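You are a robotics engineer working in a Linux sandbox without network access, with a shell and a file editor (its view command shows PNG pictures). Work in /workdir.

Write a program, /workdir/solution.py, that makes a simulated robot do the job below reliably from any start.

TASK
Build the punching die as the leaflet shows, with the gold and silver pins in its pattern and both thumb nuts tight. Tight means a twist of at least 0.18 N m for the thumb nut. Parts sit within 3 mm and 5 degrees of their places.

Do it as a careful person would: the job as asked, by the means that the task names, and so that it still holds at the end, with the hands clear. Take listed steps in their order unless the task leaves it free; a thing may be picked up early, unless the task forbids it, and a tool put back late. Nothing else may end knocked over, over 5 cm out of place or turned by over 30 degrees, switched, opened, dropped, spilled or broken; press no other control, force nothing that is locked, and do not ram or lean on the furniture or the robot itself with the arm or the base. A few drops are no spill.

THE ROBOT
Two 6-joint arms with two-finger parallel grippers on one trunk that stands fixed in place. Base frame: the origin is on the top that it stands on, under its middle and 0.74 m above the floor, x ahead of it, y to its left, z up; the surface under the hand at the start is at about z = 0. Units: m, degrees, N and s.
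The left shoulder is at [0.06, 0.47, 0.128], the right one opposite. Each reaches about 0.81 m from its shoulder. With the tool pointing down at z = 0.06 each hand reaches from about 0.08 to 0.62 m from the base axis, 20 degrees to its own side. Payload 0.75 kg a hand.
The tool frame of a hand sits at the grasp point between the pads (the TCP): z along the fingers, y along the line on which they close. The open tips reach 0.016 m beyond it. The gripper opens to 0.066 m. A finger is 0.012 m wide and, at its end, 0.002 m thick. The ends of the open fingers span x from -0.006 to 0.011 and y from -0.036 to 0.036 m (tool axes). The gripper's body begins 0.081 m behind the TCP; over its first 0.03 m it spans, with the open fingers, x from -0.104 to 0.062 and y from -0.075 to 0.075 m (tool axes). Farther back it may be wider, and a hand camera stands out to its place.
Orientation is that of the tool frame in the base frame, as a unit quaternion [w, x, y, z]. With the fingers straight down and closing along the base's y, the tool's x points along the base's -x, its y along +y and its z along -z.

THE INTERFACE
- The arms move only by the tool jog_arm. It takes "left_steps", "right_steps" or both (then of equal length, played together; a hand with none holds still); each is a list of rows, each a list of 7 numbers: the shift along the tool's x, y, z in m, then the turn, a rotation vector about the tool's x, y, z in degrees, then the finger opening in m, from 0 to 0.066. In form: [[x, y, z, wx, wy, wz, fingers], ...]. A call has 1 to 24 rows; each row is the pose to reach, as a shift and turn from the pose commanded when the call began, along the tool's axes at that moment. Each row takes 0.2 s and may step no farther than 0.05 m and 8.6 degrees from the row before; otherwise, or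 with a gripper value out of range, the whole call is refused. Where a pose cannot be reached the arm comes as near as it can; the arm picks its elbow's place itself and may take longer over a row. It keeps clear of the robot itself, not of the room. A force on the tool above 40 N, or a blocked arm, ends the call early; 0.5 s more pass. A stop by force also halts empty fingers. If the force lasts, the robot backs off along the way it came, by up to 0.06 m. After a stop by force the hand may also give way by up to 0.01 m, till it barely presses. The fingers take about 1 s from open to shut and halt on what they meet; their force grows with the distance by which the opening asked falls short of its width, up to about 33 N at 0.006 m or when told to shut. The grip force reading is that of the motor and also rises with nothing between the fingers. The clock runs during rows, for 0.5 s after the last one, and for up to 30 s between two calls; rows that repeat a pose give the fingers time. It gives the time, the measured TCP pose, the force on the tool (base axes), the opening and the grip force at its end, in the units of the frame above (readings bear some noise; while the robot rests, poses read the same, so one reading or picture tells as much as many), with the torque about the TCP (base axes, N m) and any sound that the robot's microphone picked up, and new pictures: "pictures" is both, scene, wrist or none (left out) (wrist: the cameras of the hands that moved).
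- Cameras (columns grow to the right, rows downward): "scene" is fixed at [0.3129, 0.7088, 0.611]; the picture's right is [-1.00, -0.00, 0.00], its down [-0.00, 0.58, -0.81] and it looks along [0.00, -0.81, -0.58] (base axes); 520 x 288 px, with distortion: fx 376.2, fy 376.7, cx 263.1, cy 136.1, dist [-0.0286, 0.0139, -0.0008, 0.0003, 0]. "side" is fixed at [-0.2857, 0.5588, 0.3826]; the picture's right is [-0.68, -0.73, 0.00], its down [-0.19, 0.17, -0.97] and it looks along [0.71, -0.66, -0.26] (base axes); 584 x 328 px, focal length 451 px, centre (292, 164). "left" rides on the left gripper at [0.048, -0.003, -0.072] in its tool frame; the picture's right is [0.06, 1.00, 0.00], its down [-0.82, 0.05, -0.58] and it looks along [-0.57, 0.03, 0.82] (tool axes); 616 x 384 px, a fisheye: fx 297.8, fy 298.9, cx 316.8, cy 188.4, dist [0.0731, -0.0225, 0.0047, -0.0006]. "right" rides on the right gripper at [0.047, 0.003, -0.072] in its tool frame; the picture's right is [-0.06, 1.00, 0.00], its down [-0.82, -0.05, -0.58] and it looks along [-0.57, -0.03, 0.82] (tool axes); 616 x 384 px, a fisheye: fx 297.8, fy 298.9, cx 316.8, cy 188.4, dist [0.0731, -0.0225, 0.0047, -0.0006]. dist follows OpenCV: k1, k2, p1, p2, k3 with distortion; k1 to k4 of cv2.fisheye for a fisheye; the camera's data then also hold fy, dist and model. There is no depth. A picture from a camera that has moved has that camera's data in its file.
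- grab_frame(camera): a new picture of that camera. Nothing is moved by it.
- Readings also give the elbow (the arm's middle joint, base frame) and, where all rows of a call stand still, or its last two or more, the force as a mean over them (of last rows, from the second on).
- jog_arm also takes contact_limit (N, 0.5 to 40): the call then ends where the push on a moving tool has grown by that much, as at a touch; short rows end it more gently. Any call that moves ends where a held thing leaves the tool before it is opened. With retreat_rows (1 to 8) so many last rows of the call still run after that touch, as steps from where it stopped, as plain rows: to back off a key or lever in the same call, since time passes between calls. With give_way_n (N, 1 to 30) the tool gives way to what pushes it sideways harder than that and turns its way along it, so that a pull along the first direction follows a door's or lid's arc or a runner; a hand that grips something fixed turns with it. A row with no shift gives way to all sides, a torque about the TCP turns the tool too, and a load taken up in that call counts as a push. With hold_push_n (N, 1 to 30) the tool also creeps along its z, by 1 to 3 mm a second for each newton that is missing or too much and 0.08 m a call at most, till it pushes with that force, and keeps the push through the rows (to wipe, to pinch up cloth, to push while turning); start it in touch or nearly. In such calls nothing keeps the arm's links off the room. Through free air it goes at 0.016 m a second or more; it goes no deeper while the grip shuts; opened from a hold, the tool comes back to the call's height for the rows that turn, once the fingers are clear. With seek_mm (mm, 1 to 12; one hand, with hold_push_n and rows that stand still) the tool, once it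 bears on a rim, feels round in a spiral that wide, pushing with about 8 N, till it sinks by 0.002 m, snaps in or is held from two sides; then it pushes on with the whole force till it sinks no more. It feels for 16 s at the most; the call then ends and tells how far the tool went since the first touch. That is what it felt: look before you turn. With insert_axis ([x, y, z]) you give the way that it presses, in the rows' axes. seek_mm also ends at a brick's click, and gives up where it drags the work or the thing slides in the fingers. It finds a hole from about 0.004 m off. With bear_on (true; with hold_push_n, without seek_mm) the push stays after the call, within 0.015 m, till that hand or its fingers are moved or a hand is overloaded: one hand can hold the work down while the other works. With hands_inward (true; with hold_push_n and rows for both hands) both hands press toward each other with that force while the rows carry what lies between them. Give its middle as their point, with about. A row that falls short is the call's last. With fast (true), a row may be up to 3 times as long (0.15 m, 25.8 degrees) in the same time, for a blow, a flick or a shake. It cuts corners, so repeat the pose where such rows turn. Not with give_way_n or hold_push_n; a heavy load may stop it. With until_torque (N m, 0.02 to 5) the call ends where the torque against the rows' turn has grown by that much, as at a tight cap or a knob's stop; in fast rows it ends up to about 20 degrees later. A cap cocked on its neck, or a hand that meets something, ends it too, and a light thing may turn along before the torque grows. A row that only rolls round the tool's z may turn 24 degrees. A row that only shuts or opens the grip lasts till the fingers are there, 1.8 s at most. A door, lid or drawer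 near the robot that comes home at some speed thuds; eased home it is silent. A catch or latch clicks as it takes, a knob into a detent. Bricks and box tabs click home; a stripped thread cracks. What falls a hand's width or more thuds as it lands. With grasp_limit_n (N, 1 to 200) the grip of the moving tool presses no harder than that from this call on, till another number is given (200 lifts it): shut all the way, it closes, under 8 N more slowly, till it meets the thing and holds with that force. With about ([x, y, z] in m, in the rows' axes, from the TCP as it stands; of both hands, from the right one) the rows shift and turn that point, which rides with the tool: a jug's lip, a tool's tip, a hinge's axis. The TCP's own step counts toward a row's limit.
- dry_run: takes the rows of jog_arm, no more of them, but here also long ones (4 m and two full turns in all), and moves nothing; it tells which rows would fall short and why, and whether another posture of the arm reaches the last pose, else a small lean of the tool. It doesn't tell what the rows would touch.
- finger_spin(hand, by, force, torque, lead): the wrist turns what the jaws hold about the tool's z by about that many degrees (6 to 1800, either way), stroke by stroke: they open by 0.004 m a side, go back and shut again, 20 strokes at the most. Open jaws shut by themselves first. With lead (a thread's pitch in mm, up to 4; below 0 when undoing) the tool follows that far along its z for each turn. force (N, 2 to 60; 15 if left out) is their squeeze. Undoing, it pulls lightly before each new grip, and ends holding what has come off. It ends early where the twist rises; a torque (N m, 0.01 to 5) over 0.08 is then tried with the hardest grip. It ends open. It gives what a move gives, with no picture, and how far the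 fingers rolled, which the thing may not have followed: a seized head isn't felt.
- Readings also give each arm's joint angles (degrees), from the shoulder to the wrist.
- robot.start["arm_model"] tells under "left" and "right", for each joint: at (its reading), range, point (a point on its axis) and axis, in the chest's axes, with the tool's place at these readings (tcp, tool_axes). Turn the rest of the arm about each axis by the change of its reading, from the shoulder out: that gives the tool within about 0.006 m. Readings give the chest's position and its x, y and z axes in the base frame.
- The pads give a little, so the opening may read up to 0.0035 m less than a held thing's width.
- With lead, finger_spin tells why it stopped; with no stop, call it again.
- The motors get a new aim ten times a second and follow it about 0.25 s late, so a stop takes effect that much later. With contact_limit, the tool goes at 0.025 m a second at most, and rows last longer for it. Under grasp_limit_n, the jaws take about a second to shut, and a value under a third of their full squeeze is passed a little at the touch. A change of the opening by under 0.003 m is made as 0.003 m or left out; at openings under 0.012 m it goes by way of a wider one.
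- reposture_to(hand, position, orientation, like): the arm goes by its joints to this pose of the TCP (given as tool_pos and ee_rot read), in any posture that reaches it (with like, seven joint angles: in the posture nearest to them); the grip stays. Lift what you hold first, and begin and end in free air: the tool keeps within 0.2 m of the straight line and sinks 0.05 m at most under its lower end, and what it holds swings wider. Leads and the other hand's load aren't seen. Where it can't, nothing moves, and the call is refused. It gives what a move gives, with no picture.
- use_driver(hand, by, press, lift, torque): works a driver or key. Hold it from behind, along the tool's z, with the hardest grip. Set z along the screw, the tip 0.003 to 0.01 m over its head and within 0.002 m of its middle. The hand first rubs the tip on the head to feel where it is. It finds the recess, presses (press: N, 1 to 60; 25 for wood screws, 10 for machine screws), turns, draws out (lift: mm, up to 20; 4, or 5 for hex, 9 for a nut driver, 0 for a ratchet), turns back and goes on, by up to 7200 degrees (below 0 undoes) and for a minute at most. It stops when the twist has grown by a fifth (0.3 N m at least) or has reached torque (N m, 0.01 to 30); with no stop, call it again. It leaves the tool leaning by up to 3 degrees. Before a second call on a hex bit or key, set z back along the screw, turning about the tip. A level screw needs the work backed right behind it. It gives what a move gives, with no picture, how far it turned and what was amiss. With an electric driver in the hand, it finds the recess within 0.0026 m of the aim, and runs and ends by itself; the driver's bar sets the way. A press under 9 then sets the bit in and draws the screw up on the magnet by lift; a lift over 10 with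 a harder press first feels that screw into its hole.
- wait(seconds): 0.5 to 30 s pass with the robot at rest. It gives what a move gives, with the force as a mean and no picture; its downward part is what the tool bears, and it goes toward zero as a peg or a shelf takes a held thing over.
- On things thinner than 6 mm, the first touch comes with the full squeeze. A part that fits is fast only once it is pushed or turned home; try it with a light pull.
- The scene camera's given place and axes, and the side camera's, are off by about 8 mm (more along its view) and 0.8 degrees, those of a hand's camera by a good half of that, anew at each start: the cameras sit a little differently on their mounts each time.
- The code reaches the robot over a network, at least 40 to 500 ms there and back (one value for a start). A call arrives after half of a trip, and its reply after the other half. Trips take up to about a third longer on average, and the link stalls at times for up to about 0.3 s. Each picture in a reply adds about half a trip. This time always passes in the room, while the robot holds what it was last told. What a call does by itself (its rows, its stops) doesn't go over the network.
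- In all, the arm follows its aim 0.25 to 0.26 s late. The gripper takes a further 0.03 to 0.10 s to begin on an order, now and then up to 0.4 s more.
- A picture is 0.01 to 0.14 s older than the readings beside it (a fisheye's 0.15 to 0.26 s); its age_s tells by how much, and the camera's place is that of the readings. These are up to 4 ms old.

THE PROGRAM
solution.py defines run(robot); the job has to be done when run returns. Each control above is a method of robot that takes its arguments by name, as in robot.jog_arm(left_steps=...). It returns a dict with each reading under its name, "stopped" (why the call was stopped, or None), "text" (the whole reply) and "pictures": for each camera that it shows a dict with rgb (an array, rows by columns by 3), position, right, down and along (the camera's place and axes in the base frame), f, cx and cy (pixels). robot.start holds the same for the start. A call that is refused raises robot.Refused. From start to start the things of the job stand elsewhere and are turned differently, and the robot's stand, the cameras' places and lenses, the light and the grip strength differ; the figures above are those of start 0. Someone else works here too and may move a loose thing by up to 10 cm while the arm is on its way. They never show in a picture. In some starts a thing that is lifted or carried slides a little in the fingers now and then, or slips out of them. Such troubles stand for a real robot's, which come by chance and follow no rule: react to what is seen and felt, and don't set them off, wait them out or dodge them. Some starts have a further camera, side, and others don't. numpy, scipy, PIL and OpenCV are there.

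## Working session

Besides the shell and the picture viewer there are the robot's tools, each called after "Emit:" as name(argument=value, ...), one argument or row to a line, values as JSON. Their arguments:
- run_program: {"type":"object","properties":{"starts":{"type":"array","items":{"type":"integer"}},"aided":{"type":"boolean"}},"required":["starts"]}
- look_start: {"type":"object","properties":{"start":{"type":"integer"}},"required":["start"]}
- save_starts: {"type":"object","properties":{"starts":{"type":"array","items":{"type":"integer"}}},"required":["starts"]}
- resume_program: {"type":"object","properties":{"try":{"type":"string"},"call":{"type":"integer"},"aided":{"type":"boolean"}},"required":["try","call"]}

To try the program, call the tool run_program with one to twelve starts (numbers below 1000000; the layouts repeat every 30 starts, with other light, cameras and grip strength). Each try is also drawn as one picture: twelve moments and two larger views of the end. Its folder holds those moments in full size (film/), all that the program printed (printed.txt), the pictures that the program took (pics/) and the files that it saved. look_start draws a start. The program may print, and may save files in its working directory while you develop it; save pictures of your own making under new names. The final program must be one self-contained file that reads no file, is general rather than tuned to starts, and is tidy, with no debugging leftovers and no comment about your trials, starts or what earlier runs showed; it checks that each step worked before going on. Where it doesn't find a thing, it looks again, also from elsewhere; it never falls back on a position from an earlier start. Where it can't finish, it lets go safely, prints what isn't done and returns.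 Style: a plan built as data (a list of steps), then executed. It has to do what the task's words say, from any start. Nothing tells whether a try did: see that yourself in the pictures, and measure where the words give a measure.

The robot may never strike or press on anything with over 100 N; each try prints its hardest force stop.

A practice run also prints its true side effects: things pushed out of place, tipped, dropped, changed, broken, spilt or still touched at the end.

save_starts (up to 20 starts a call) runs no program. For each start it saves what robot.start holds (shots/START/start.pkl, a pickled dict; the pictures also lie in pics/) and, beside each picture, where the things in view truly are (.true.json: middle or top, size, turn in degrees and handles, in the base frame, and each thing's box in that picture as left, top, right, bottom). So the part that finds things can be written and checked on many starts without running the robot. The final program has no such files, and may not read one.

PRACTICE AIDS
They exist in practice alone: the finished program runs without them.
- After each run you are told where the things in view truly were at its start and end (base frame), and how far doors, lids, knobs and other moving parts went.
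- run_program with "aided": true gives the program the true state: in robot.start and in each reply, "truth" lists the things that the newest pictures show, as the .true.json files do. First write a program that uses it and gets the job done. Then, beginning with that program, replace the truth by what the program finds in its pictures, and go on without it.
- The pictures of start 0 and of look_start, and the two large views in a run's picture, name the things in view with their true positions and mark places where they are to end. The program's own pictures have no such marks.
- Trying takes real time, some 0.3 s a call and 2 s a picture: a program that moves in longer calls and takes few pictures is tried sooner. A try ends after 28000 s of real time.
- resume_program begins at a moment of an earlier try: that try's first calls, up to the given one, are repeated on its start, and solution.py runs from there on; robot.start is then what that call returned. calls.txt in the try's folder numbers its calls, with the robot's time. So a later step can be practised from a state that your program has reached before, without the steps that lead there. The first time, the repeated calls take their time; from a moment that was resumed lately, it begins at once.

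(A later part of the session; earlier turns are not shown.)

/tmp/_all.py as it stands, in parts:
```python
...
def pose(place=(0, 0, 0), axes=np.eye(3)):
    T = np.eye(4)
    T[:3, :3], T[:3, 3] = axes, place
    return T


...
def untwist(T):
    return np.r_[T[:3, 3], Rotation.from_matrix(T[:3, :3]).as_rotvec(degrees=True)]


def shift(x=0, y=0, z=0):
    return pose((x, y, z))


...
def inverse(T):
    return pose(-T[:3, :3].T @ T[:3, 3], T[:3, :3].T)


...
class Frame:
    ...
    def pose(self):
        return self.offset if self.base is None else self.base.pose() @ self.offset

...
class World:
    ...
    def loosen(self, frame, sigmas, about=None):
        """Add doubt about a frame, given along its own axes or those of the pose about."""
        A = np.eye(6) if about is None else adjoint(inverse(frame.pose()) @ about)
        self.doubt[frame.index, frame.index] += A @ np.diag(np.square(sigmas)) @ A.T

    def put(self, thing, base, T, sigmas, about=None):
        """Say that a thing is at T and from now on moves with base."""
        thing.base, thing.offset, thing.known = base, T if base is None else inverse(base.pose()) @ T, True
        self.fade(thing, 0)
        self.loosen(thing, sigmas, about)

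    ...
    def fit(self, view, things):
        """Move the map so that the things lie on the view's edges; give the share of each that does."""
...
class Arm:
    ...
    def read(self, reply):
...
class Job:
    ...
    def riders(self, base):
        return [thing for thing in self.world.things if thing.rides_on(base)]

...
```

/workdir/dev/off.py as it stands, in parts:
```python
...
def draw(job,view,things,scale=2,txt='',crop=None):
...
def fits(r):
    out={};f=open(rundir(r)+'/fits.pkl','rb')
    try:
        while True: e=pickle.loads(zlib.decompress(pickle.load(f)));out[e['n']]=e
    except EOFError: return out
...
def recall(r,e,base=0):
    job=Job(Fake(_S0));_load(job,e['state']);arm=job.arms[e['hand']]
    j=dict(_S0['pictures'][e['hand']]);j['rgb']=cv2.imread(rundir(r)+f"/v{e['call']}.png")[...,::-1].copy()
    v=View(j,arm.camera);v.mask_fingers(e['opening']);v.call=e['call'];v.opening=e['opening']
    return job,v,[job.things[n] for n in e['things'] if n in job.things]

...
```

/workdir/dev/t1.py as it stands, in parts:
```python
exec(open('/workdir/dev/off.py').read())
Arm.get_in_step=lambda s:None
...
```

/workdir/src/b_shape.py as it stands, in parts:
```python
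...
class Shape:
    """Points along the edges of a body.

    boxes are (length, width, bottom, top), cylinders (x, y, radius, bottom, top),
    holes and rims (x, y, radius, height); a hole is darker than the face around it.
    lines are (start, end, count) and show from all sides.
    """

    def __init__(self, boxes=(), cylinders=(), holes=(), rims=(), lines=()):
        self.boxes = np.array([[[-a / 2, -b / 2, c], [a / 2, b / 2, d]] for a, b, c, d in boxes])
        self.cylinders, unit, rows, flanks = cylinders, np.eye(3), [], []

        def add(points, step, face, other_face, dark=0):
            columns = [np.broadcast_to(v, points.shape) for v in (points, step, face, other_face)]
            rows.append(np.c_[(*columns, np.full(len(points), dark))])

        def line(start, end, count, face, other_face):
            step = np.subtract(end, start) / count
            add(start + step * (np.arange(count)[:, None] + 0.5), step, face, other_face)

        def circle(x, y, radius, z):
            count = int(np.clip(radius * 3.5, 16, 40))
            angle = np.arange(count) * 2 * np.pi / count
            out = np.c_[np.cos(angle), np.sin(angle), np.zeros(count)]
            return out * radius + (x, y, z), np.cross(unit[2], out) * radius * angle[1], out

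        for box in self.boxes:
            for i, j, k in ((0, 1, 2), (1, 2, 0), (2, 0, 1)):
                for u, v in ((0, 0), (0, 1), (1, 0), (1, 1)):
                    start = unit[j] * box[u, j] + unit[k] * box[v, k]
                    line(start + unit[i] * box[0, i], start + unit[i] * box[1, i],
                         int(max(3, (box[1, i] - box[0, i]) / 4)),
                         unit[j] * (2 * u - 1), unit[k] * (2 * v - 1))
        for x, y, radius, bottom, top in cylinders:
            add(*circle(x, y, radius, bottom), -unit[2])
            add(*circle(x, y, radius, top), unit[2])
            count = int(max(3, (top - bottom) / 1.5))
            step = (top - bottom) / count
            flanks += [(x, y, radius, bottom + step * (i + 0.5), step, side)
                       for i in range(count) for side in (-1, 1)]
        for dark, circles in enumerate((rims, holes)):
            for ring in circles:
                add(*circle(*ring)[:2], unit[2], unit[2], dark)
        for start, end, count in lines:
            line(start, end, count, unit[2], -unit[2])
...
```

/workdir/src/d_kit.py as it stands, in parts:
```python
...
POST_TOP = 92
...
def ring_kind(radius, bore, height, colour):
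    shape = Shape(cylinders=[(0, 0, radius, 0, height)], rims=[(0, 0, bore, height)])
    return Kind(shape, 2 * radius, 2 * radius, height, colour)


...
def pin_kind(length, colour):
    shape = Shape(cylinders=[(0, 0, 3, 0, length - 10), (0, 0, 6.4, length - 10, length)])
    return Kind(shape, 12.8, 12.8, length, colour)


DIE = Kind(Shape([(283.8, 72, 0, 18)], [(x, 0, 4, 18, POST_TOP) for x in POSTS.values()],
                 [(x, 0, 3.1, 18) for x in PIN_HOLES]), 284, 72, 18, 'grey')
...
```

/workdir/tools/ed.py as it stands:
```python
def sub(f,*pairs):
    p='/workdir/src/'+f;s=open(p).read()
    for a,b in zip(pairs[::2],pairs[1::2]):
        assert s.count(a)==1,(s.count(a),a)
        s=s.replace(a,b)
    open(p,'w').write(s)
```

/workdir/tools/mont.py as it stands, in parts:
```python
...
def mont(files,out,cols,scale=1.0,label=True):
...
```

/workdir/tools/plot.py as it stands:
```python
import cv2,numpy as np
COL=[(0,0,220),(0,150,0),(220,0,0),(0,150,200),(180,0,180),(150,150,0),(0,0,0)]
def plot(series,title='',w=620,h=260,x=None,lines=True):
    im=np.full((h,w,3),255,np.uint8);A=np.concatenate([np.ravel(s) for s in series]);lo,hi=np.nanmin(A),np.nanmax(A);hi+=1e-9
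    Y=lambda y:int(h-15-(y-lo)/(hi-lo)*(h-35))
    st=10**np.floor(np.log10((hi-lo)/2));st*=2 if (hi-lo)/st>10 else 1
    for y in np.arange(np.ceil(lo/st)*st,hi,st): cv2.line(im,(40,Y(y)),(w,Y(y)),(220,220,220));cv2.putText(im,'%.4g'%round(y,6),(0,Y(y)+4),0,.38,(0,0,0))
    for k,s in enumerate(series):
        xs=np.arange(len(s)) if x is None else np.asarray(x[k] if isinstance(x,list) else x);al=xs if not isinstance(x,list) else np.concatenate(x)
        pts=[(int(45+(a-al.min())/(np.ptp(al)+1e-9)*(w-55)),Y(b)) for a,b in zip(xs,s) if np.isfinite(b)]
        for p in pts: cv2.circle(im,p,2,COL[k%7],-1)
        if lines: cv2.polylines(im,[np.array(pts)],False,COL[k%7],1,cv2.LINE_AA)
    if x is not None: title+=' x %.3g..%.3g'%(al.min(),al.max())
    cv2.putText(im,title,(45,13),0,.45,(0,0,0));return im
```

```bash
cd /workdir && cat src/y_exp.py src/z_dev.py build.py dev/off.py tools/ed.py tools/mont.py tools/truth.py
```

```text
def exp(self):
    arm=self.arms['left'];thing=self.things['pin 2']
    def pic(tag):
        v=arm.view();snap(self,v,[self.die]);log('pic',tag,_N[0],[t for t in arm.robot.last.get('truth',[]) if 'long' in t['name'] and t['centre'][0]<0.28]);return v
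    T=flat(200,110,3,-70)@turn(y=-25)@inverse(flat(0,0,0,0))
    hold=flat(200,110,3,-70)@turn(y=-25)@shift(z=47)@DOWN@shift(-3,0,-12)
    arm.travel(hold,180);pic('held')
    arm.set_grip(40);arm.slide(shift(z=60)@arm.hand.pose());thing.known=False;thing.base=None
    arm.travel(flat(210,130,130,-70)@DOWN,130);pic('fallen')
    c=[t for t in arm.robot.last['truth'] if 'long' in t['name'] and t['centre'][0]<0.28][0];log(c)
    x,y=np.array(c['centre'][:2])*1000
    arm.grip=66
    for yaw in (-110,-65,-20):
        arm.travel(flat(x,y,36,yaw)@shift(x=20)@DOWN,40);pic('lying')
    P=carry(self.die.pose(),(121.9,0,92))
    for d in (15,-30,-60):
        arm.travel(flat(*P[:2],105,-60)@shift(x=d)@DOWN,140);pic('post')
    P=self.things['left nut'].pose()[:3,3]
    for d in (20,-20,-50):
        arm.travel(flat(*P[:2],48,0)@shift(x=d)@DOWN,140 if d==20 else 50);pic('nut')
Job.exp=exp
PLAN=PLAN[:26]+[('exp',)]


# ======== development harness (not part of the final program)
import pickle, traceback, base64, zlib, time, os
np.set_printoptions(precision=2, suppress=True, linewidth=200)
MOVES = []; _LOG = []; _N = [0]; _ROBOT = [None]
def log(*a):
    a = [round(float(x), 2) if isinstance(x, (float, np.floating)) else x for x in a]
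    with open('log.txt', 'a') as f: print(f'[{_ROBOT[0].count if _ROBOT[0] else 0}]', *a, file=f)
class _Counted:
    def __init__(s, robot, count): s.r = robot; s.count = count; s.start = robot.start; s.Refused = robot.Refused; s.last = robot.start
    def __getattr__(s, name):
        f = getattr(s.r, name)
        def call(**kw):
            s.count += 1; s.last = f(**kw)
            extra = [l for l in s.last['text'].split('\n') if l and not l.startswith(('left_', 'right_', 'chest', 'time', 'left joints', 'right joints'))]
            if extra or name not in ('jog_arm', 'reposture_to'): log('TEXT', name, {k: v for k, v in kw.items() if 'steps' not in k}, extra, s.last['stopped'])
            return s.last
        return call
def _state(job):
    plain = (int, float, bool, str, np.ndarray, type(None), np.floating, np.bool_, tuple)
    fr = job.world.frames; kinds = {id(v): k for k, v in globals().items() if isinstance(v, Kind)}
    def enc(v):
        if isinstance(v, Frame): return ('F', fr.index(v))
        if isinstance(v, Kind): return ('K', kinds.get(id(v)))
        if isinstance(v, plain): return ('V', v)
    def attrs(o): return {k: enc(v) for k, v in vars(o).items() if enc(v)}
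    return dict(frames=[attrs(f) for f in fr], arms={k: attrs(a) for k, a in job.arms.items()}, job=attrs(job), doubt=job.world.doubt.astype(np.float64))
def _load(job, st):
    fr = job.world.frames
    while len(fr) < len(st['frames']): Frame(job.world, None, shift())
    def dec(e): return fr[e[1]] if e[0] == 'F' else globals().get(e[1] or '') if e[0] == 'K' else e[1]
    for o, a in [*zip(fr, st['frames']), *((job.arms[k], a) for k, a in st['arms'].items()), (job, st['job'])]:
        for k, e in a.items(): setattr(o, k, dec(e))
        if isinstance(o, Thing) and o.kind: o.shape = o.kind.shape
    job.world.doubt = st['doubt']
def snap(job, view, things):
    _N[0] += 1
    if _ROBOT[0] is None: return
    st = _state(job)
    if not os.path.exists(f'v{view.call}.png'): cv2.imwrite(f'v{view.call}.png', view.image[..., ::-1].astype(np.uint8))
    with open('fits.pkl', 'ab') as f: pickle.dump(zlib.compress(pickle.dumps(dict(n=_N[0], call=view.call, opening=view.opening, hand=[k for k, a in job.arms.items() if a.camera is view.camera][0], things=[t.name for t in things], state=st)), 1), f)
def overlay(job, view, things, shares, saved):
    ch = ''
    if hasattr(job.world, 'last'):
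        ch = f'prior {np.linalg.norm(job.world.last[2]):.1f} n {len(job.world.last[1])}'
    log(f' fit#{_N[0]}', ' '.join(f'{t.name}:{s:.2f}' for t, s in zip(things, shares) if s > 0 or t is things[0]), ch)
RESUME = None
def run(robot):
    first, count, st = RESUME if RESUME else (0, 0, None)
    robot = _ROBOT[0] = _Counted(robot, count)
    job = Job(robot); t0 = time.time()
    if st:
        _load(job, pickle.loads(zlib.decompress(base64.b64decode(st))))
    try:
        for number, step in list(enumerate(PLAN))[first:]:
            with open('checks.pkl', 'ab') as f: pickle.dump((number, robot.count, base64.b64encode(zlib.compress(pickle.dumps(_state(job))))), f)
            log('STEP', number, step, 't', robot.last['time_s'], 'real', time.time() - t0)
            getattr(job, step[0])(*step[1:])
        print('all steps done', robot.count, robot.last['time_s'])
    except Exception as e:
        log(traceback.format_exc()); print('failed at', number, step, repr(e))
    finally:
        pickle.dump(MOVES, open('moves.pkl', 'wb'))
#!/usr/bin/env python3
"""build.py [final] [resume RUN STEP]"""
import sys,glob,pickle,re
a=sys.argv[1:]
src=''.join(open(f).read() for f in sorted(glob.glob('/workdir/src/[a-y]_*.py')))
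if 'final' in a:
    src=''.join(l for l in src.splitlines(True) if not l.rstrip().endswith('#D'))
else:
    dev=open('/workdir/src/z_dev.py').read()
    if 'resume' in a:
        run,step=a[a.index('resume')+1:][:2];d=glob.glob(f'/workdir/runs/{int(run):03d}_*')[0];f=open(d+'/checks.pkl','rb')
        while True:
            c=pickle.load(f)
            if c[0]==int(step): break
        if 'as' in a: c=(int(a[a.index('as')+1]),*c[1:])
        dev=dev.replace('RESUME = None',f'RESUME = {c!r}');print('resume',d.split('/')[-1],'call',c[1])
    src+=dev
open('/workdir/solution.py','w').write(src);compile(src,'solution.py','exec')
import sys,os,glob;sys.path.insert(0,'/workdir/tools')
os.system('/workdir/build.py -o' if 0 else 'true')
_src=''.join(open(f).read() for f in sorted(glob.glob('/workdir/src/*.py')));open('/tmp/_all.py','w').write(_src)
exec(compile(_src,'/tmp/_all.py','exec'))
from mont import mont
from plot import plot
from truth import truth
import json
_LINES=[]
def log(*a): _LINES.append(' '.join(map(str,a)))
class Fake:
    count=0
    def __init__(s,start): s.start=start
    def jog_arm(s,**k): return s.start
def start(s): return pickle.load(open(f'/workdir/shots/{s}/start.pkl','rb'))
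def draw(job,view,things,scale=2,txt='',crop=None):
    im=cv2.resize(view.image[...,::-1].astype(np.uint8),None,fx=scale,fy=scale,interpolation=cv2.INTER_CUBIC)
    m=Marks(job.world,view,things)
    if len(m.pixel):
        d,st=view.nearest_edges(m,2)
        for u,a,b in zip(m.pixel,d,st): cv2.circle(im,tuple(np.round(((u+0.5)*scale-0.5)*16).astype(int).tolist()),int(7*scale**.7),(0,255,0) if abs(a)<.9 and b>2 else (255,0,255),-1,cv2.LINE_AA,4)
    if crop: im=im[int(crop[1]*scale):int(crop[3]*scale),int(crop[0]*scale):int(crop[2]*scale)].copy()
    cv2.putText(im,txt,(3,14),0,.5,(0,255,255),1)
    return im
def rundir(r): return glob.glob(f'/workdir/runs/{int(r):03d}_*')[0]
def fits(r):
    out={};f=open(rundir(r)+'/fits.pkl','rb')
    try:
        while True: e=pickle.loads(zlib.decompress(pickle.load(f)));out[e['n']]=e
    except EOFError: return out
_S0=start(0)
def recall(r,e,base=0):
    job=Job(Fake(_S0));_load(job,e['state']);arm=job.arms[e['hand']]
    j=dict(_S0['pictures'][e['hand']]);j['rgb']=cv2.imread(rundir(r)+f"/v{e['call']}.png")[...,::-1].copy()
    v=View(j,arm.camera);v.mask_fingers(e['opening']);v.call=e['call'];v.opening=e['opening']
    return job,v,[job.things[n] for n in e['things'] if n in job.things]

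def show(r,ns,out='/workdir/v/m1.png',cols=3,scale=0.85,crop=None,refit=True):
    F=fits(r);ims=[]
    for n in ns:
        job,v,th=recall(r,F[n]);sh=job.world.fit(v,th) if refit else [0]
        ims.append(draw(job,v,th,scale,f'#{n} c{v.call} {th[0].name} {sh[0]:.2f}',crop))
    mont(ims,out,cols)
def sub(f,*pairs):
    p='/workdir/src/'+f;s=open(p).read()
    for a,b in zip(pairs[::2],pairs[1::2]):
        assert s.count(a)==1,(s.count(a),a)
        s=s.replace(a,b)
    open(p,'w').write(s)
import sys,cv2,numpy as np
def mont(files,out,cols,scale=1.0,label=True):
    ims=[]
    for f in files:
        im=cv2.imread(f) if isinstance(f,str) else f
        if im is None: im=np.zeros((100,100,3),np.uint8)
        if scale!=1: im=cv2.resize(im,None,fx=scale,fy=scale,interpolation=cv2.INTER_CUBIC if scale>1 else cv2.INTER_AREA)
        im=im.copy()
        if label and isinstance(f,str): cv2.putText(im,f[-34:],(3,12),0,0.42,(0,255,255),1)
        ims.append(im)
    h=max(i.shape[0] for i in ims);w=max(i.shape[1] for i in ims)
    rows=(len(ims)+cols-1)//cols
    o=np.zeros((rows*h,cols*w,3),np.uint8)
    for k,i in enumerate(ims): o[k//cols*h:k//cols*h+i.shape[0],k%cols*w:k%cols*w+i.shape[1]]=i
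    cv2.imwrite(out,o)
if __name__=='__main__':
    mont(sys.argv[4:],sys.argv[1],int(sys.argv[2]),float(sys.argv[3]))
import json,glob,pickle,numpy as np
def truth(s):
    T=[]
    for f in glob.glob(f'/workdir/shots/{s}/pics/000_*.true.json'):
        for t in json.load(open(f))['things']:
            if not any(u['name']==t['name'] and np.allclose(u.get('centre'),t.get('centre')) for u in T): T.append(t)
    return T
if __name__=='__main__':
    names=set();keys=set()
    for s in range(30):
        T=truth(s)
        d=pickle.load(open(f'shots/{s}/start.pkl','rb'))
        for t in T: names.add(t['name']);keys|=set(t)
        pins=sorted([t for t in T if 'pin' in t['name'] and 'punch' in t['name']],key=lambda t:-t['centre'][1])
        g=lambda n:[(t['centre'],t['yaw']) for t in T if t['name']==n]
        print(s,''.join(t['name'][0].upper() for t in pins),pins[0]['centre'][:2],pins[-1]['centre'][:2],pins[0]['yaw'],'G',g('guide bar'),'C',g('pin carrier'),'P',g('pressure bar'))
        print('     sp',g('brass spacer'),'nut',g('thumb nut'), list(d['pictures']), d['pictures']['left']['rgb'].shape,d['pictures']['left']['f'],d['pictures']['left'].get('model'))
    print(names,keys)
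```

```bash
cd /workdir && ls runs/015_start10 | head -50 && cat runs/015_start10/log.txt | grep -v settle | grep -v step | cut -c1-220 | head -60
```

```text
calls.txt
checks.pkl
film
film.png
fits.pkl
log.txt
moves.pkl
pics
printed.txt
solution.py
v282.png
v286.png
v288.png
v290.png
v292.png
v294.png
v296.png
v298.png
v300.png
v302.png
v304.png
[279] STEP 26 ('exp',) t 489.8 real 0.01
[282] pic held 1 [{'name': 'long punch pin', 'centre': [0.2, 0.123, 0.028], 'size': [0.013, 0.013, 0.051], 'yaw': -131.0, 'tilt': 15, 'foot_top_z': [0.001, 0.055]}]
[286] pic fallen 2 [{'name': 'long punch pin', 'centre': [0.205, 0.14, 0.005], 'size': [0.013, 0.013, 0.051], 'yaw': 9.0, 'tilt': 85, 'foot_top_z': [-0.006, 0.017]}]
[286] {'name': 'long punch pin', 'centre': [0.205, 0.14, 0.005], 'size': [0.013, 0.013, 0.051], 'yaw': 9.0, 'tilt': 85, 'foot_top_z': [-0.006, 0.017]}
[288] pic lying 3 [{'name': 'long punch pin', 'centre': [0.205, 0.14, 0.005], 'size': [0.013, 0.013, 0.051], 'yaw': 9.0, 'tilt': 85, 'foot_top_z': [-0.006, 0.017]}]
[290] pic lying 4 [{'name': 'long punch pin', 'centre': [0.205, 0.14, 0.005], 'size': [0.013, 0.013, 0.051], 'yaw': 9.0, 'tilt': 85, 'foot_top_z': [-0.006, 0.017]}]
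[292] pic lying 5 [{'name': 'long punch pin', 'centre': [0.205, 0.14, 0.005], 'size': [0.013, 0.013, 0.051], 'yaw': 9.0, 'tilt': 85, 'foot_top_z': [-0.006, 0.017]}]
[294] pic post 6 [{'name': 'long punch pin', 'centre': [0.205, 0.14, 0.005], 'size': [0.013, 0.013, 0.051], 'yaw': 9.0, 'tilt': 85, 'foot_top_z': [-0.006, 0.017]}]
[296] pic post 7 [{'name': 'long punch pin', 'centre': [0.205, 0.14, 0.005], 'size': [0.013, 0.013, 0.051], 'yaw': 9.0, 'tilt': 85, 'foot_top_z': [-0.006, 0.017]}]
[298] pic post 8 [{'name': 'long punch pin', 'centre': [0.205, 0.14, 0.005], 'size': [0.013, 0.013, 0.051], 'yaw': 9.0, 'tilt': 85, 'foot_top_z': [-0.006, 0.017]}]
[300] pic nut 9 [{'name': 'long punch pin', 'centre': [0.205, 0.14, 0.005], 'size': [0.013, 0.013, 0.051], 'yaw': 9.0, 'tilt': 85, 'foot_top_z': [-0.006, 0.017]}]
[302] pic nut 10 [{'name': 'long punch pin', 'centre': [0.205, 0.14, 0.005], 'size': [0.013, 0.013, 0.051], 'yaw': 9.0, 'tilt': 85, 'foot_top_z': [-0.006, 0.017]}]
[304] pic nut 11 [{'name': 'long punch pin', 'centre': [0.205, 0.14, 0.005], 'size': [0.013, 0.013, 0.051], 'yaw': 9.0, 'tilt': 85, 'foot_top_z': [-0.006, 0.017]}]
```

```bash
cd /workdir && python3 - <<'E'
import sys;sys.path.insert(0,'tools')
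from mont import mont
mont([f'runs/015_start10/v{n}.png' for n in (288,290,292,294,296,298,300,302,304)],'v/m1.png',3,0.8)
E
```

```text
(no output)
```

View /workdir/v/m1.png

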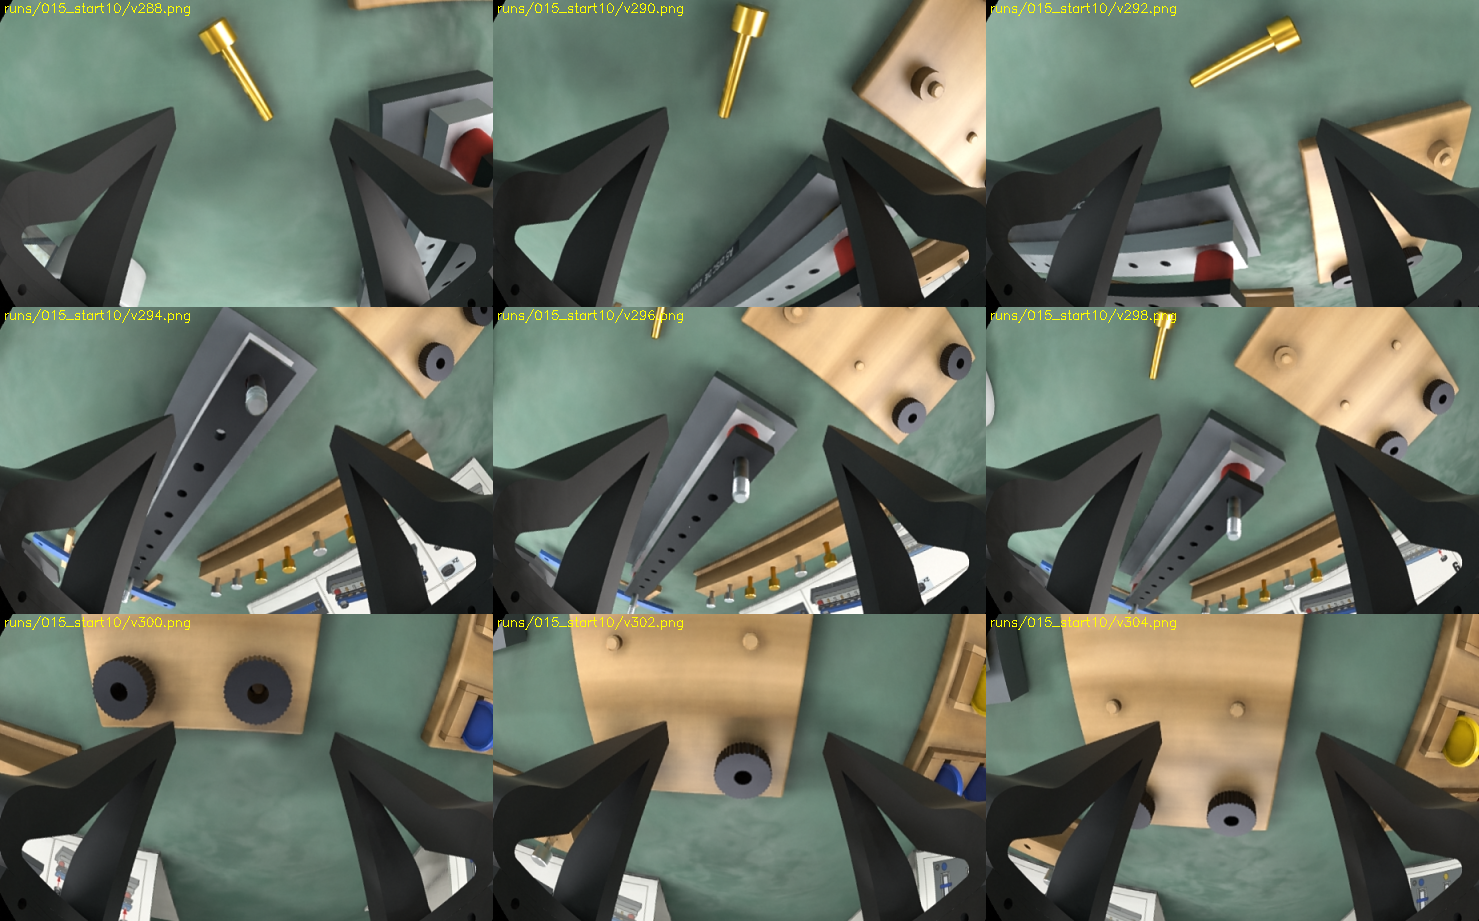

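```bash
cd /workdir && python3 - <<'E'
import sys;sys.path.insert(0,'tools')
from mont import mont
import cv2
def c(n,x,y,w=80,h=80,s=3): 
    im=cv2.imread(f'runs/015_start10/v{n}.png');return cv2.resize(im[max(y-h,0):y+h,x-w:x+w],None,fx=s,fy=s,interpolation=cv2.INTER_CUBIC)
mont([c(288,295,85),c(290,305,80),c(292,325,80),c(294,320,110,40,40,6),c(296,310,215,40,40,6),c(298,310,260,40,40,6)],'v/m1.png',3,1)
E
```

```text
(no output)
```

View /workdir/v/m1.png

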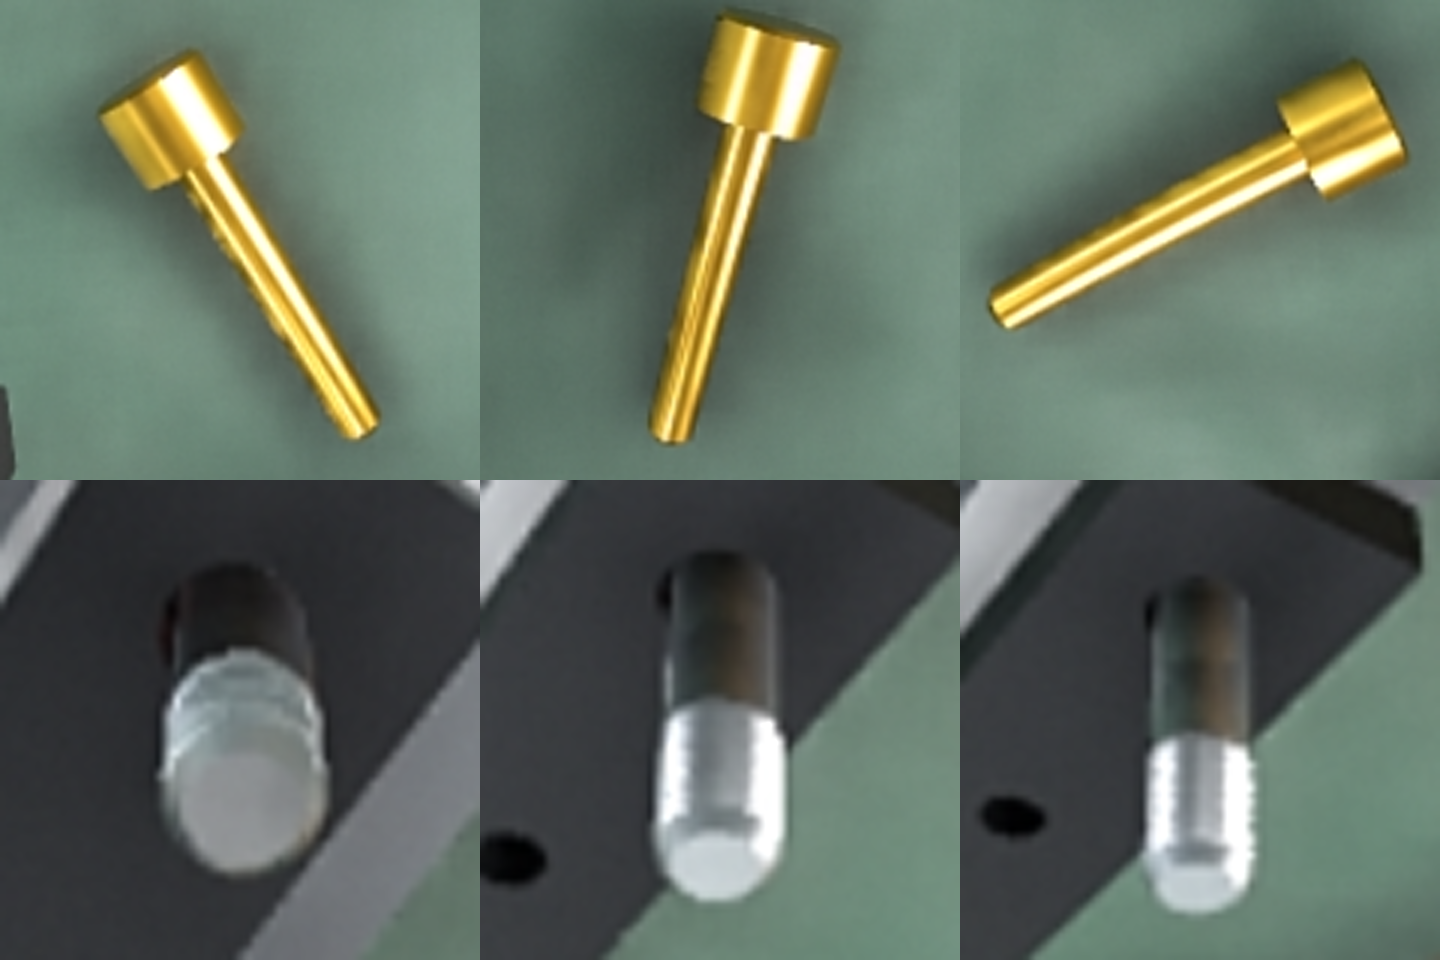

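```bash
cd /workdir && rm src/y_exp.py && grep -v '     step' runs/014_start10/log.txt | awk '/STEP 25/,0' | cut -c1-200 | head -70; python3 - <<'E'
import sys;sys.path.insert(0,'tools')
from mont import mont
import cv2,glob,re
ns=sorted(int(re.findall(r'v(\d+)',f)[0]) for f in glob.glob('runs/014_start10/v*.png'))[-6:]
print(ns)
def c(n,x,y,w=60,h=75,s=4): 
    im=cv2.imread(f'runs/014_start10/v{n}.png');return cv2.resize(im[max(y-h,0):y+h,x-w:x+w],None,fx=s,fy=s,interpolation=cv2.INTER_CUBIC)
mont([c(n,315,130) for n in ns],'v/m1.png',3,1)
E
```

```text
[267] STEP 25 ('pick', 'left', 'pin 2') t 464.4 real 427.54
[269] choose 5.1 [-45.79  37.6   65.2   -1.06  65.57  -3.03] room 10.83
[272]  fit#108 rack:0.89 pin 1:0.70 pin 2:0.74 pin 3:0.84 prior 1.3 n 416
[273]   settle [0.99 0.02 1.46] [-0.31 -0.11  0.07]
[274]   settle [-0.39  0.32  0.56] [-0.33  0.15  0.05]
[276]  fit#109 rack:0.97 pin 1:0.81 pin 2:0.89 prior 1.0 n 386
[276]   settle [0.1  0.27 0.6 ] [-0.15  0.02  0.13]
[277] grip 11.8 [ 1.04 -0.44  0.93  0.15  0.36  0.13]
[279]  fit#110 pin 2:0.75 prior 1.8 n 98
[279] held [-1.68  0.12 -0.22 -0.02  2.99 -0.17] 11.8
[279] STEP 26 ('fit_on', 'left', 'pin 2', np.float64(88.89999999999999), 65, 24) t 489.8 real 446.44
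[279] choose 29.2 [-60.    17.31  96.01  -1.11  52.06  -1.97] room 0.29
[281]  fit#111 die:0.94 guide bar:0.59 pin carrier:0.66 prior 1.2 n 342
[281]  fit#112 pin 2:0.75 prior 0.6 n 98
[281] at [ 0.74 -0.07 23.34  0.6  -0.34  0.05] w 11.8
[282]   settle [ 0.13  0.03 -1.21] [-0.12 -0.24  0.05]
[283]  fit#113 die:0.94 guide bar:0.83 pin carrier:0.75 prior 1.4 n 296
[283]  fit#114 pin 2:0.84 prior 1.3 n 98
[283] at [ 0.62  1.48  3.73  1.25 -0.77 -0.1 ] w 11.8
[283]   settle [ 0.98 -1.27 -0.73] [-1.29 -0.7   0.1 ]
[284]   settle [ 0.16 -0.16  0.98] [-1.19 -0.48  0.34]
[285]   settle [-0.07  0.54 -0.69] [-0.9  -0.54 -0.15]
[286]   settle [ 1.57 -1.45 -0.43] [-1.36 -0.8   0.2 ]
[287]   settle [-0.38  0.7  -0.59] [-0.85 -0.44 -0.16]
[288]   settle [ 0.31 -0.94 -0.54] [-1.26 -0.47 -0.19]
[289]   settle [-0.23  0.43 -0.3 ] [-0.92 -0.41 -0.53]
[290]   settle [-0.42  0.31 -0.32] [-1.03 -0.33 -0.29]
[292]  fit#115 die:0.94 guide bar:0.88 pin carrier:0.75 prior 1.0 n 297
[292]  fit#116 pin 2:0.86 prior 0.4 n 98
[292] at [-0.36 -0.17  3.18  0.77 -0.67  0.26] w 11.8
[292]   settle [ 0.03  0.4  -0.18] [-0.96 -0.34 -0.26]
[293]   settle [ 0.79  0.7  -0.18] [-1.05 -0.39  0.26]
[294]   settle [-0.43 -0.35 -0.3 ] [-1.11 -0.1  -0.14]
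[295]   settle [-0.24 -0.15 -0.4 ] [-1.11 -0.1  -0.14]
[296] dipped [ 0.74 -0.05 -1.25  1.11 -1.15  0.08]
[297]  fit#117 die:0.89 guide bar:0.88 pin carrier:0.75 prior 0.7 n 288
[297]  fit#118 pin 2:0.89 prior 0.2 n 88
[297] at [ 0.82 -0.26 -1.19  1.11 -1.21  0.06] w 11.8
[297] Traceback (most recent call last):
  File "solution.py", line 1089, in run
    getattr(job, step[0])(*step[1:])
    ~~~~~~~~~~~~~~~~~~~~~^^^^^^^^^^^
  File "solution.py", line 971, in fit_on
    raise Trouble('not in')
<run_path>.Trouble: not in

[276, 279, 281, 283, 292, 297]
```

View /workdir/v/m1.png

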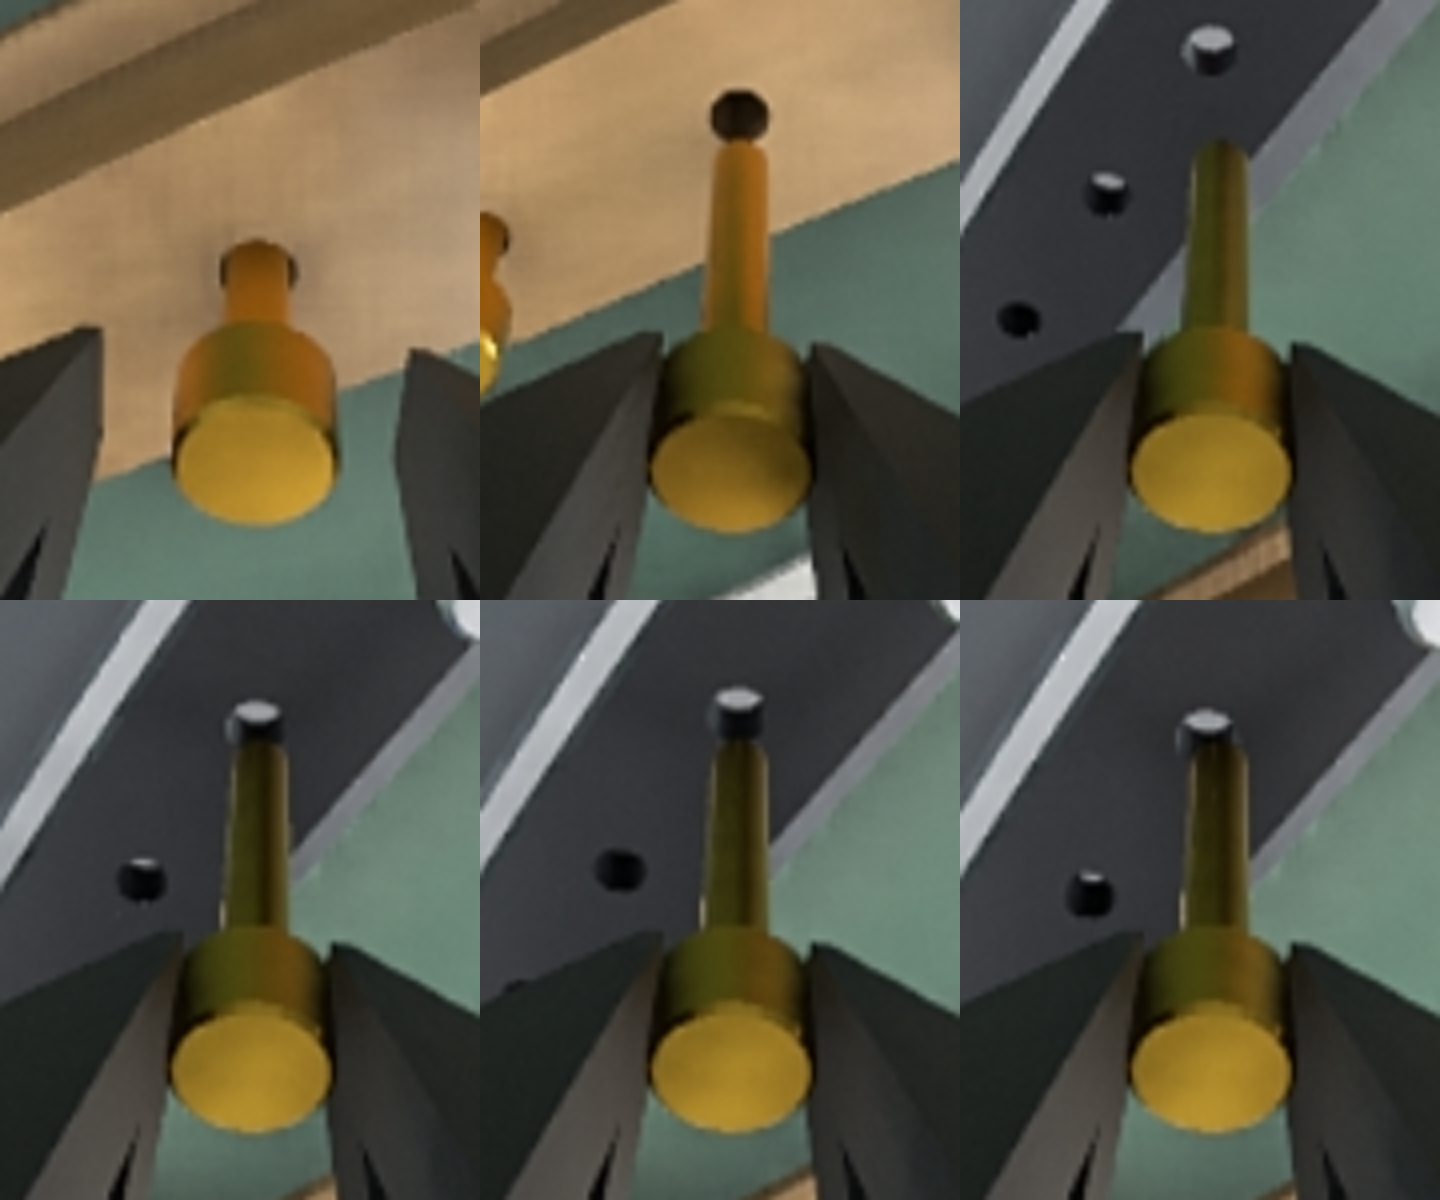

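```bash
cd /workdir && python3 - <<'E'
import sys;sys.path.insert(0,'tools')
from ed import sub
sub('b_shape.py',
"cylinders (x, y, radius, bottom, top),","cylinders (x, y, radius, bottom, top) and\n    their chamfers at the bottom and the top,",
"""        self.cylinders, unit, rows, flanks = cylinders, np.eye(3), [], []
""","""        self.cylinders, unit, rows, flanks = [], np.eye(3), [], []
""",
"""        for x, y, radius, bottom, top in cylinders:
            add(*circle(x, y, radius, bottom), -unit[2])
            add(*circle(x, y, radius, top), unit[2])
""","""        for x, y, radius, bottom, top, *chamfers in cylinders:
            for z, way, chamfer in zip((bottom, top), (-1, 1), chamfers):
                points, step, out = circle(x, y, radius, z - way * chamfer)
                add(points, step, out, way * unit[2] + out * (chamfer > 0))
                if chamfer:
                    points, step, out = circle(x, y, radius - chamfer, z)
                    add(points, step, way * unit[2], way * unit[2] + out)
            bottom, top = bottom + chamfers[0], top - chamfers[1]
            self.cylinders.append((x, y, radius, bottom, top))
""")
sub('d_kit.py',
"cylinders=[(0, 0, radius, 0, height)]","cylinders=[(0, 0, radius, 0, height, 0, 0)]",
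"[(0, 0, 3, 0, length - 10), (0, 0, 6.4, length - 10, length)]","[(0, 0, 3, 0, length - 10, 0.6, 0), (0, 0, 6.4, length - 10, length, 0, 0.6)]",
"[(x, 0, 4, 18, POST_TOP) for","[(x, 0, 4, 18, POST_TOP, 0, 1) for")
E
cat > /tmp/a.py <<'E'
exec(open('/workdir/dev/off.py').read())
F=fits(14);ims=[]
job0,v,th=recall(14,F[110]);off0=th[0].offset.copy()
for n in (110,112,114,116,118):
    job,v,th=recall(14,F[n]);t=th[0]
    t.offset=off0.copy();job.world.put(t,t.base,t.pose(),(0.7,0.7,0.5,1,2,1),t.base.pose()@shift(3,0,12))
    sh=job.world.fit(v,th);print(n,sh,untwist(inverse(off0)@t.offset),t.offset[:3,3])
    ims.append(draw(job,v,th,4,str(n),(255,55,375,205)))
mont(ims,'/workdir/v/m1.png',3)
E
python3 /tmp/a.py
```

```text
110 [0.85] [ 0.03  0.4   0.17 -0.3  -0.19 -0.01] [10.08  0.39 57.19]
112 [0.91] [-0.15  0.52  0.19 -0.19  0.08 -0.01] [10.09  0.18 57.16]
114 [0.92] [ 0.03  0.7   0.2  -0.03 -0.17 -0.01] [10.33  0.24 57.11]
116 [0.91] [-0.29  0.33  0.22 -0.44  0.21 -0.  ] [ 9.86  0.15 57.17]
118 [0.89] [-0.2   0.45  0.22 -0.31  0.12 -0.01] [10.    0.17 57.15]
```

View /workdir/v/m1.png

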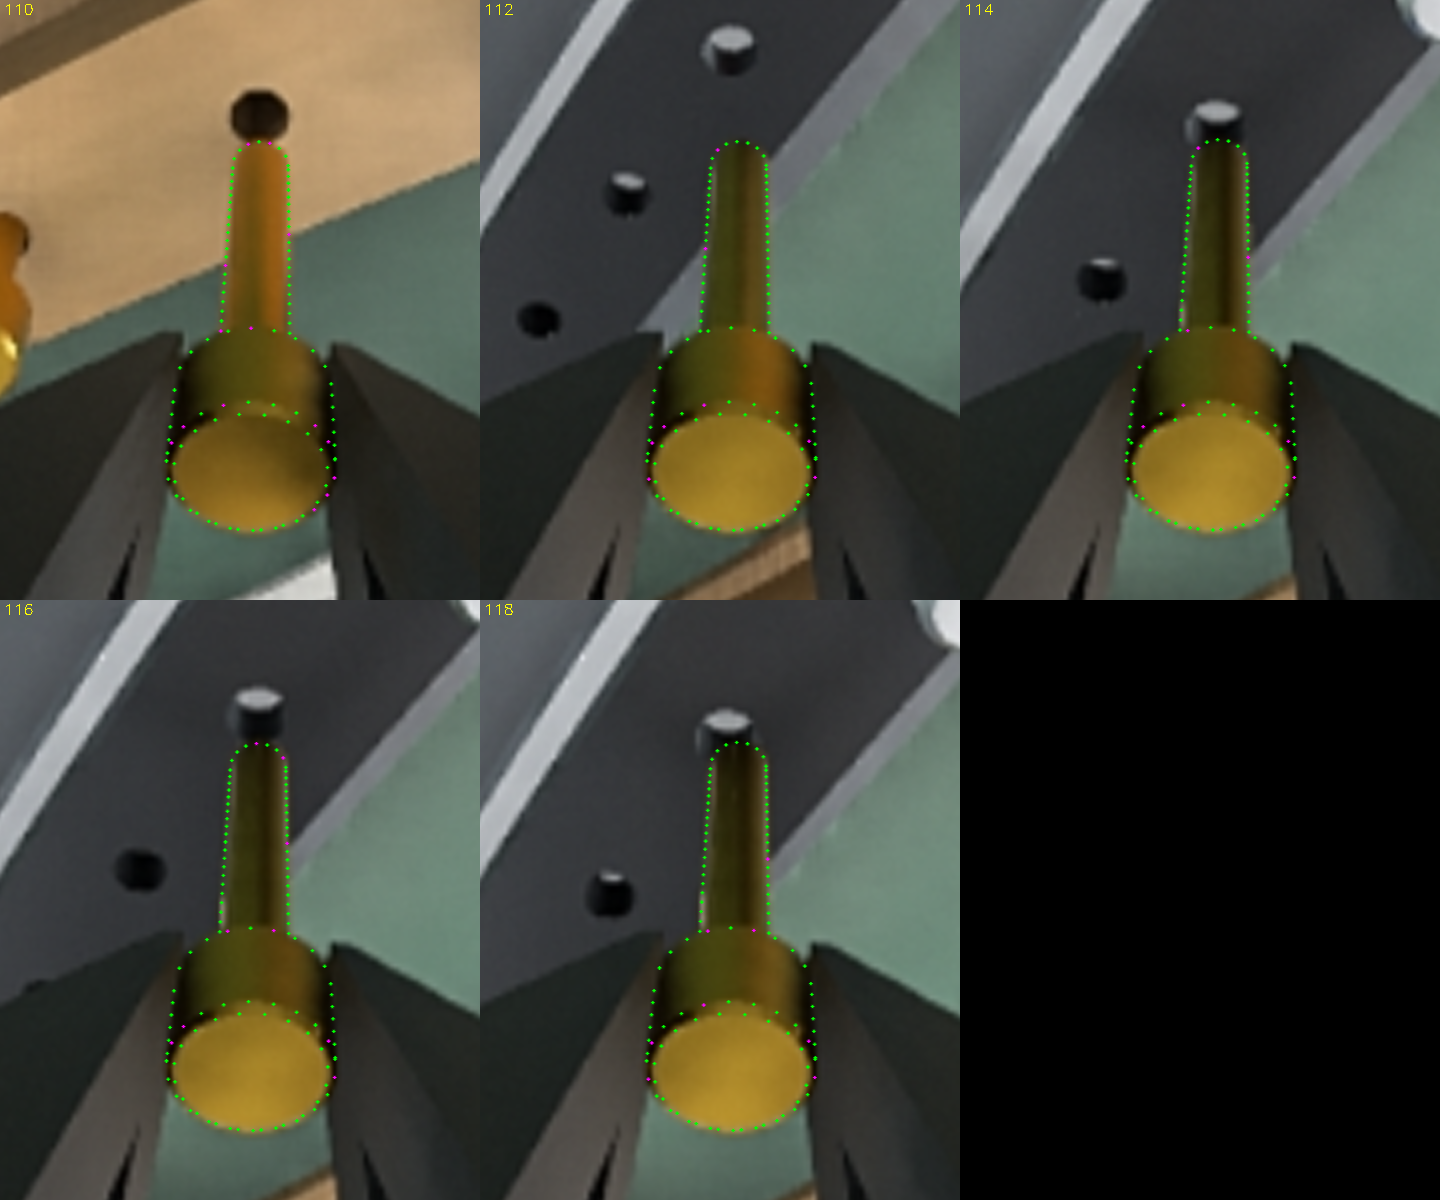

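```bash
cd /workdir && grep 'fit#' runs/014_start10/log.txt | grep -E '#[0-9]+ (left|right) (spacer|buffer)' | cut -c1-60 | tr '\n' ';' ; cat > /tmp/a.py <<'E'
exec(open('/workdir/dev/off.py').read())
F=fits(14);ims=[]
ns=[n for n in F if F[n]['things'][0] in('left spacer','left buffer') and len(F[n]['things'])==1]
print(ns)
for n in (ns[0],ns[3],ns[-6],ns[-3]):
    job,v,th=recall(14,F[n]);t=th[0]
    sh=job.world.fit(v,th);print(n,sh,untwist(t.offset))
    ims.append(draw(job,v,th,4,str(n),(255,95,375,235)))
F=fits(15)
for n,c in ((9,(262,30,382,170)),(10,(252,120,372,260))):
    job,v,th=recall(15,F[n]);th=job.riders(job.tray);th=[t for t in th];job.world.loosen(job.tray,(2,2,0,0,0,1));print(job.world.fit(v,th))
    ims.append(draw(job,v,th,4,str(n),c))
mont(ims,'/workdir/v/m1.png',3)
E
python3 /tmp/a.py
```

```text
[31]  fit#18 left spacer:0.77 prior 1.1 n 78;[33]  fit#20 left spacer:0.80 prior 0.6 n 78;[40]  fit#22 left spacer:0.81 prior 0.7 n 79;[41]  fit#24 left spacer:0.83 prior 0.5 n 79;[43]  fit#26 left spacer:0.84 prior 0.5 n 79;[46]  fit#28 left spacer:0.71 prior 0.5 n 69;[60]  fit#32 right spacer:0.65 prior 0.6 n 79;[71]  fit#34 right spacer:0.81 prior 1.7 n 78;[77]  fit#35 right spacer:0.73 prior 0.6 n 78;[81]  fit#36 right spacer:0.66 prior 0.6 n 79;[83]  fit#38 right spacer:0.75 prior 0.5 n 79;[90]  fit#40 right spacer:0.71 prior 0.3 n 79;[91]  fit#42 right spacer:0.72 prior 0.2 n 78;[101]  fit#44 right spacer:0.76 prior 0.2 n 78;[104]  fit#46 right spacer:0.66 prior 1.3 n 68;[150]  fit#64 left buffer:0.94 prior 1.4 n 93;[152]  fit#66 left buffer:0.88 prior 0.4 n 93;[162]  fit#68 left buffer:0.88 prior 0.3 n 93;[168]  fit#70 left buffer:0.88 prior 0.2 n 93;[170]  fit#72 left buffer:0.90 prior 0.6 n 93;[173]  fit#74 left buffer:0.82 prior 0.5 n 83;[185]  fit#78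 right buffer:0.93 prior 1.5 n 93;[196]  fit#80 right buffer:0.90 prior 0.7 n 93;[202]  fit#81 right buffer:0.83 prior 0.6 n 93;[206]  fit#82 right buffer:0.86 prior 1.9 n 93;[208]  fit#84 right buffer:0.93 prior 0.5 n 93;[213]  fit#86 right buffer:0.94 prior 0.4 n 93;[222]  fit#88 right buffer:0.92 prior 0.2 n 93;[224]  fit#90 right buffer:0.91 prior 0.1 n 93;[227]  fit#92 right buffer:0.90 prior 0.2 n 83;[18, 20, 22, 24, 26, 28, 64, 66, 68, 70, 72, 74]
18 [0.77] [  3.03  -0.25  17.98  68.33 165.25   0.52]
24 [0.83] [  3.18  -0.14  17.89  67.96 164.36  -1.03]
64 [0.94] [  2.32   0.03  25.7   68.45 164.87   1.09]
70 [0.88] [  2.12   0.04  25.73  68.21 164.29   1.37]
[0.94 0.79 0.82]
[0.97 0.87 0.  ]
```

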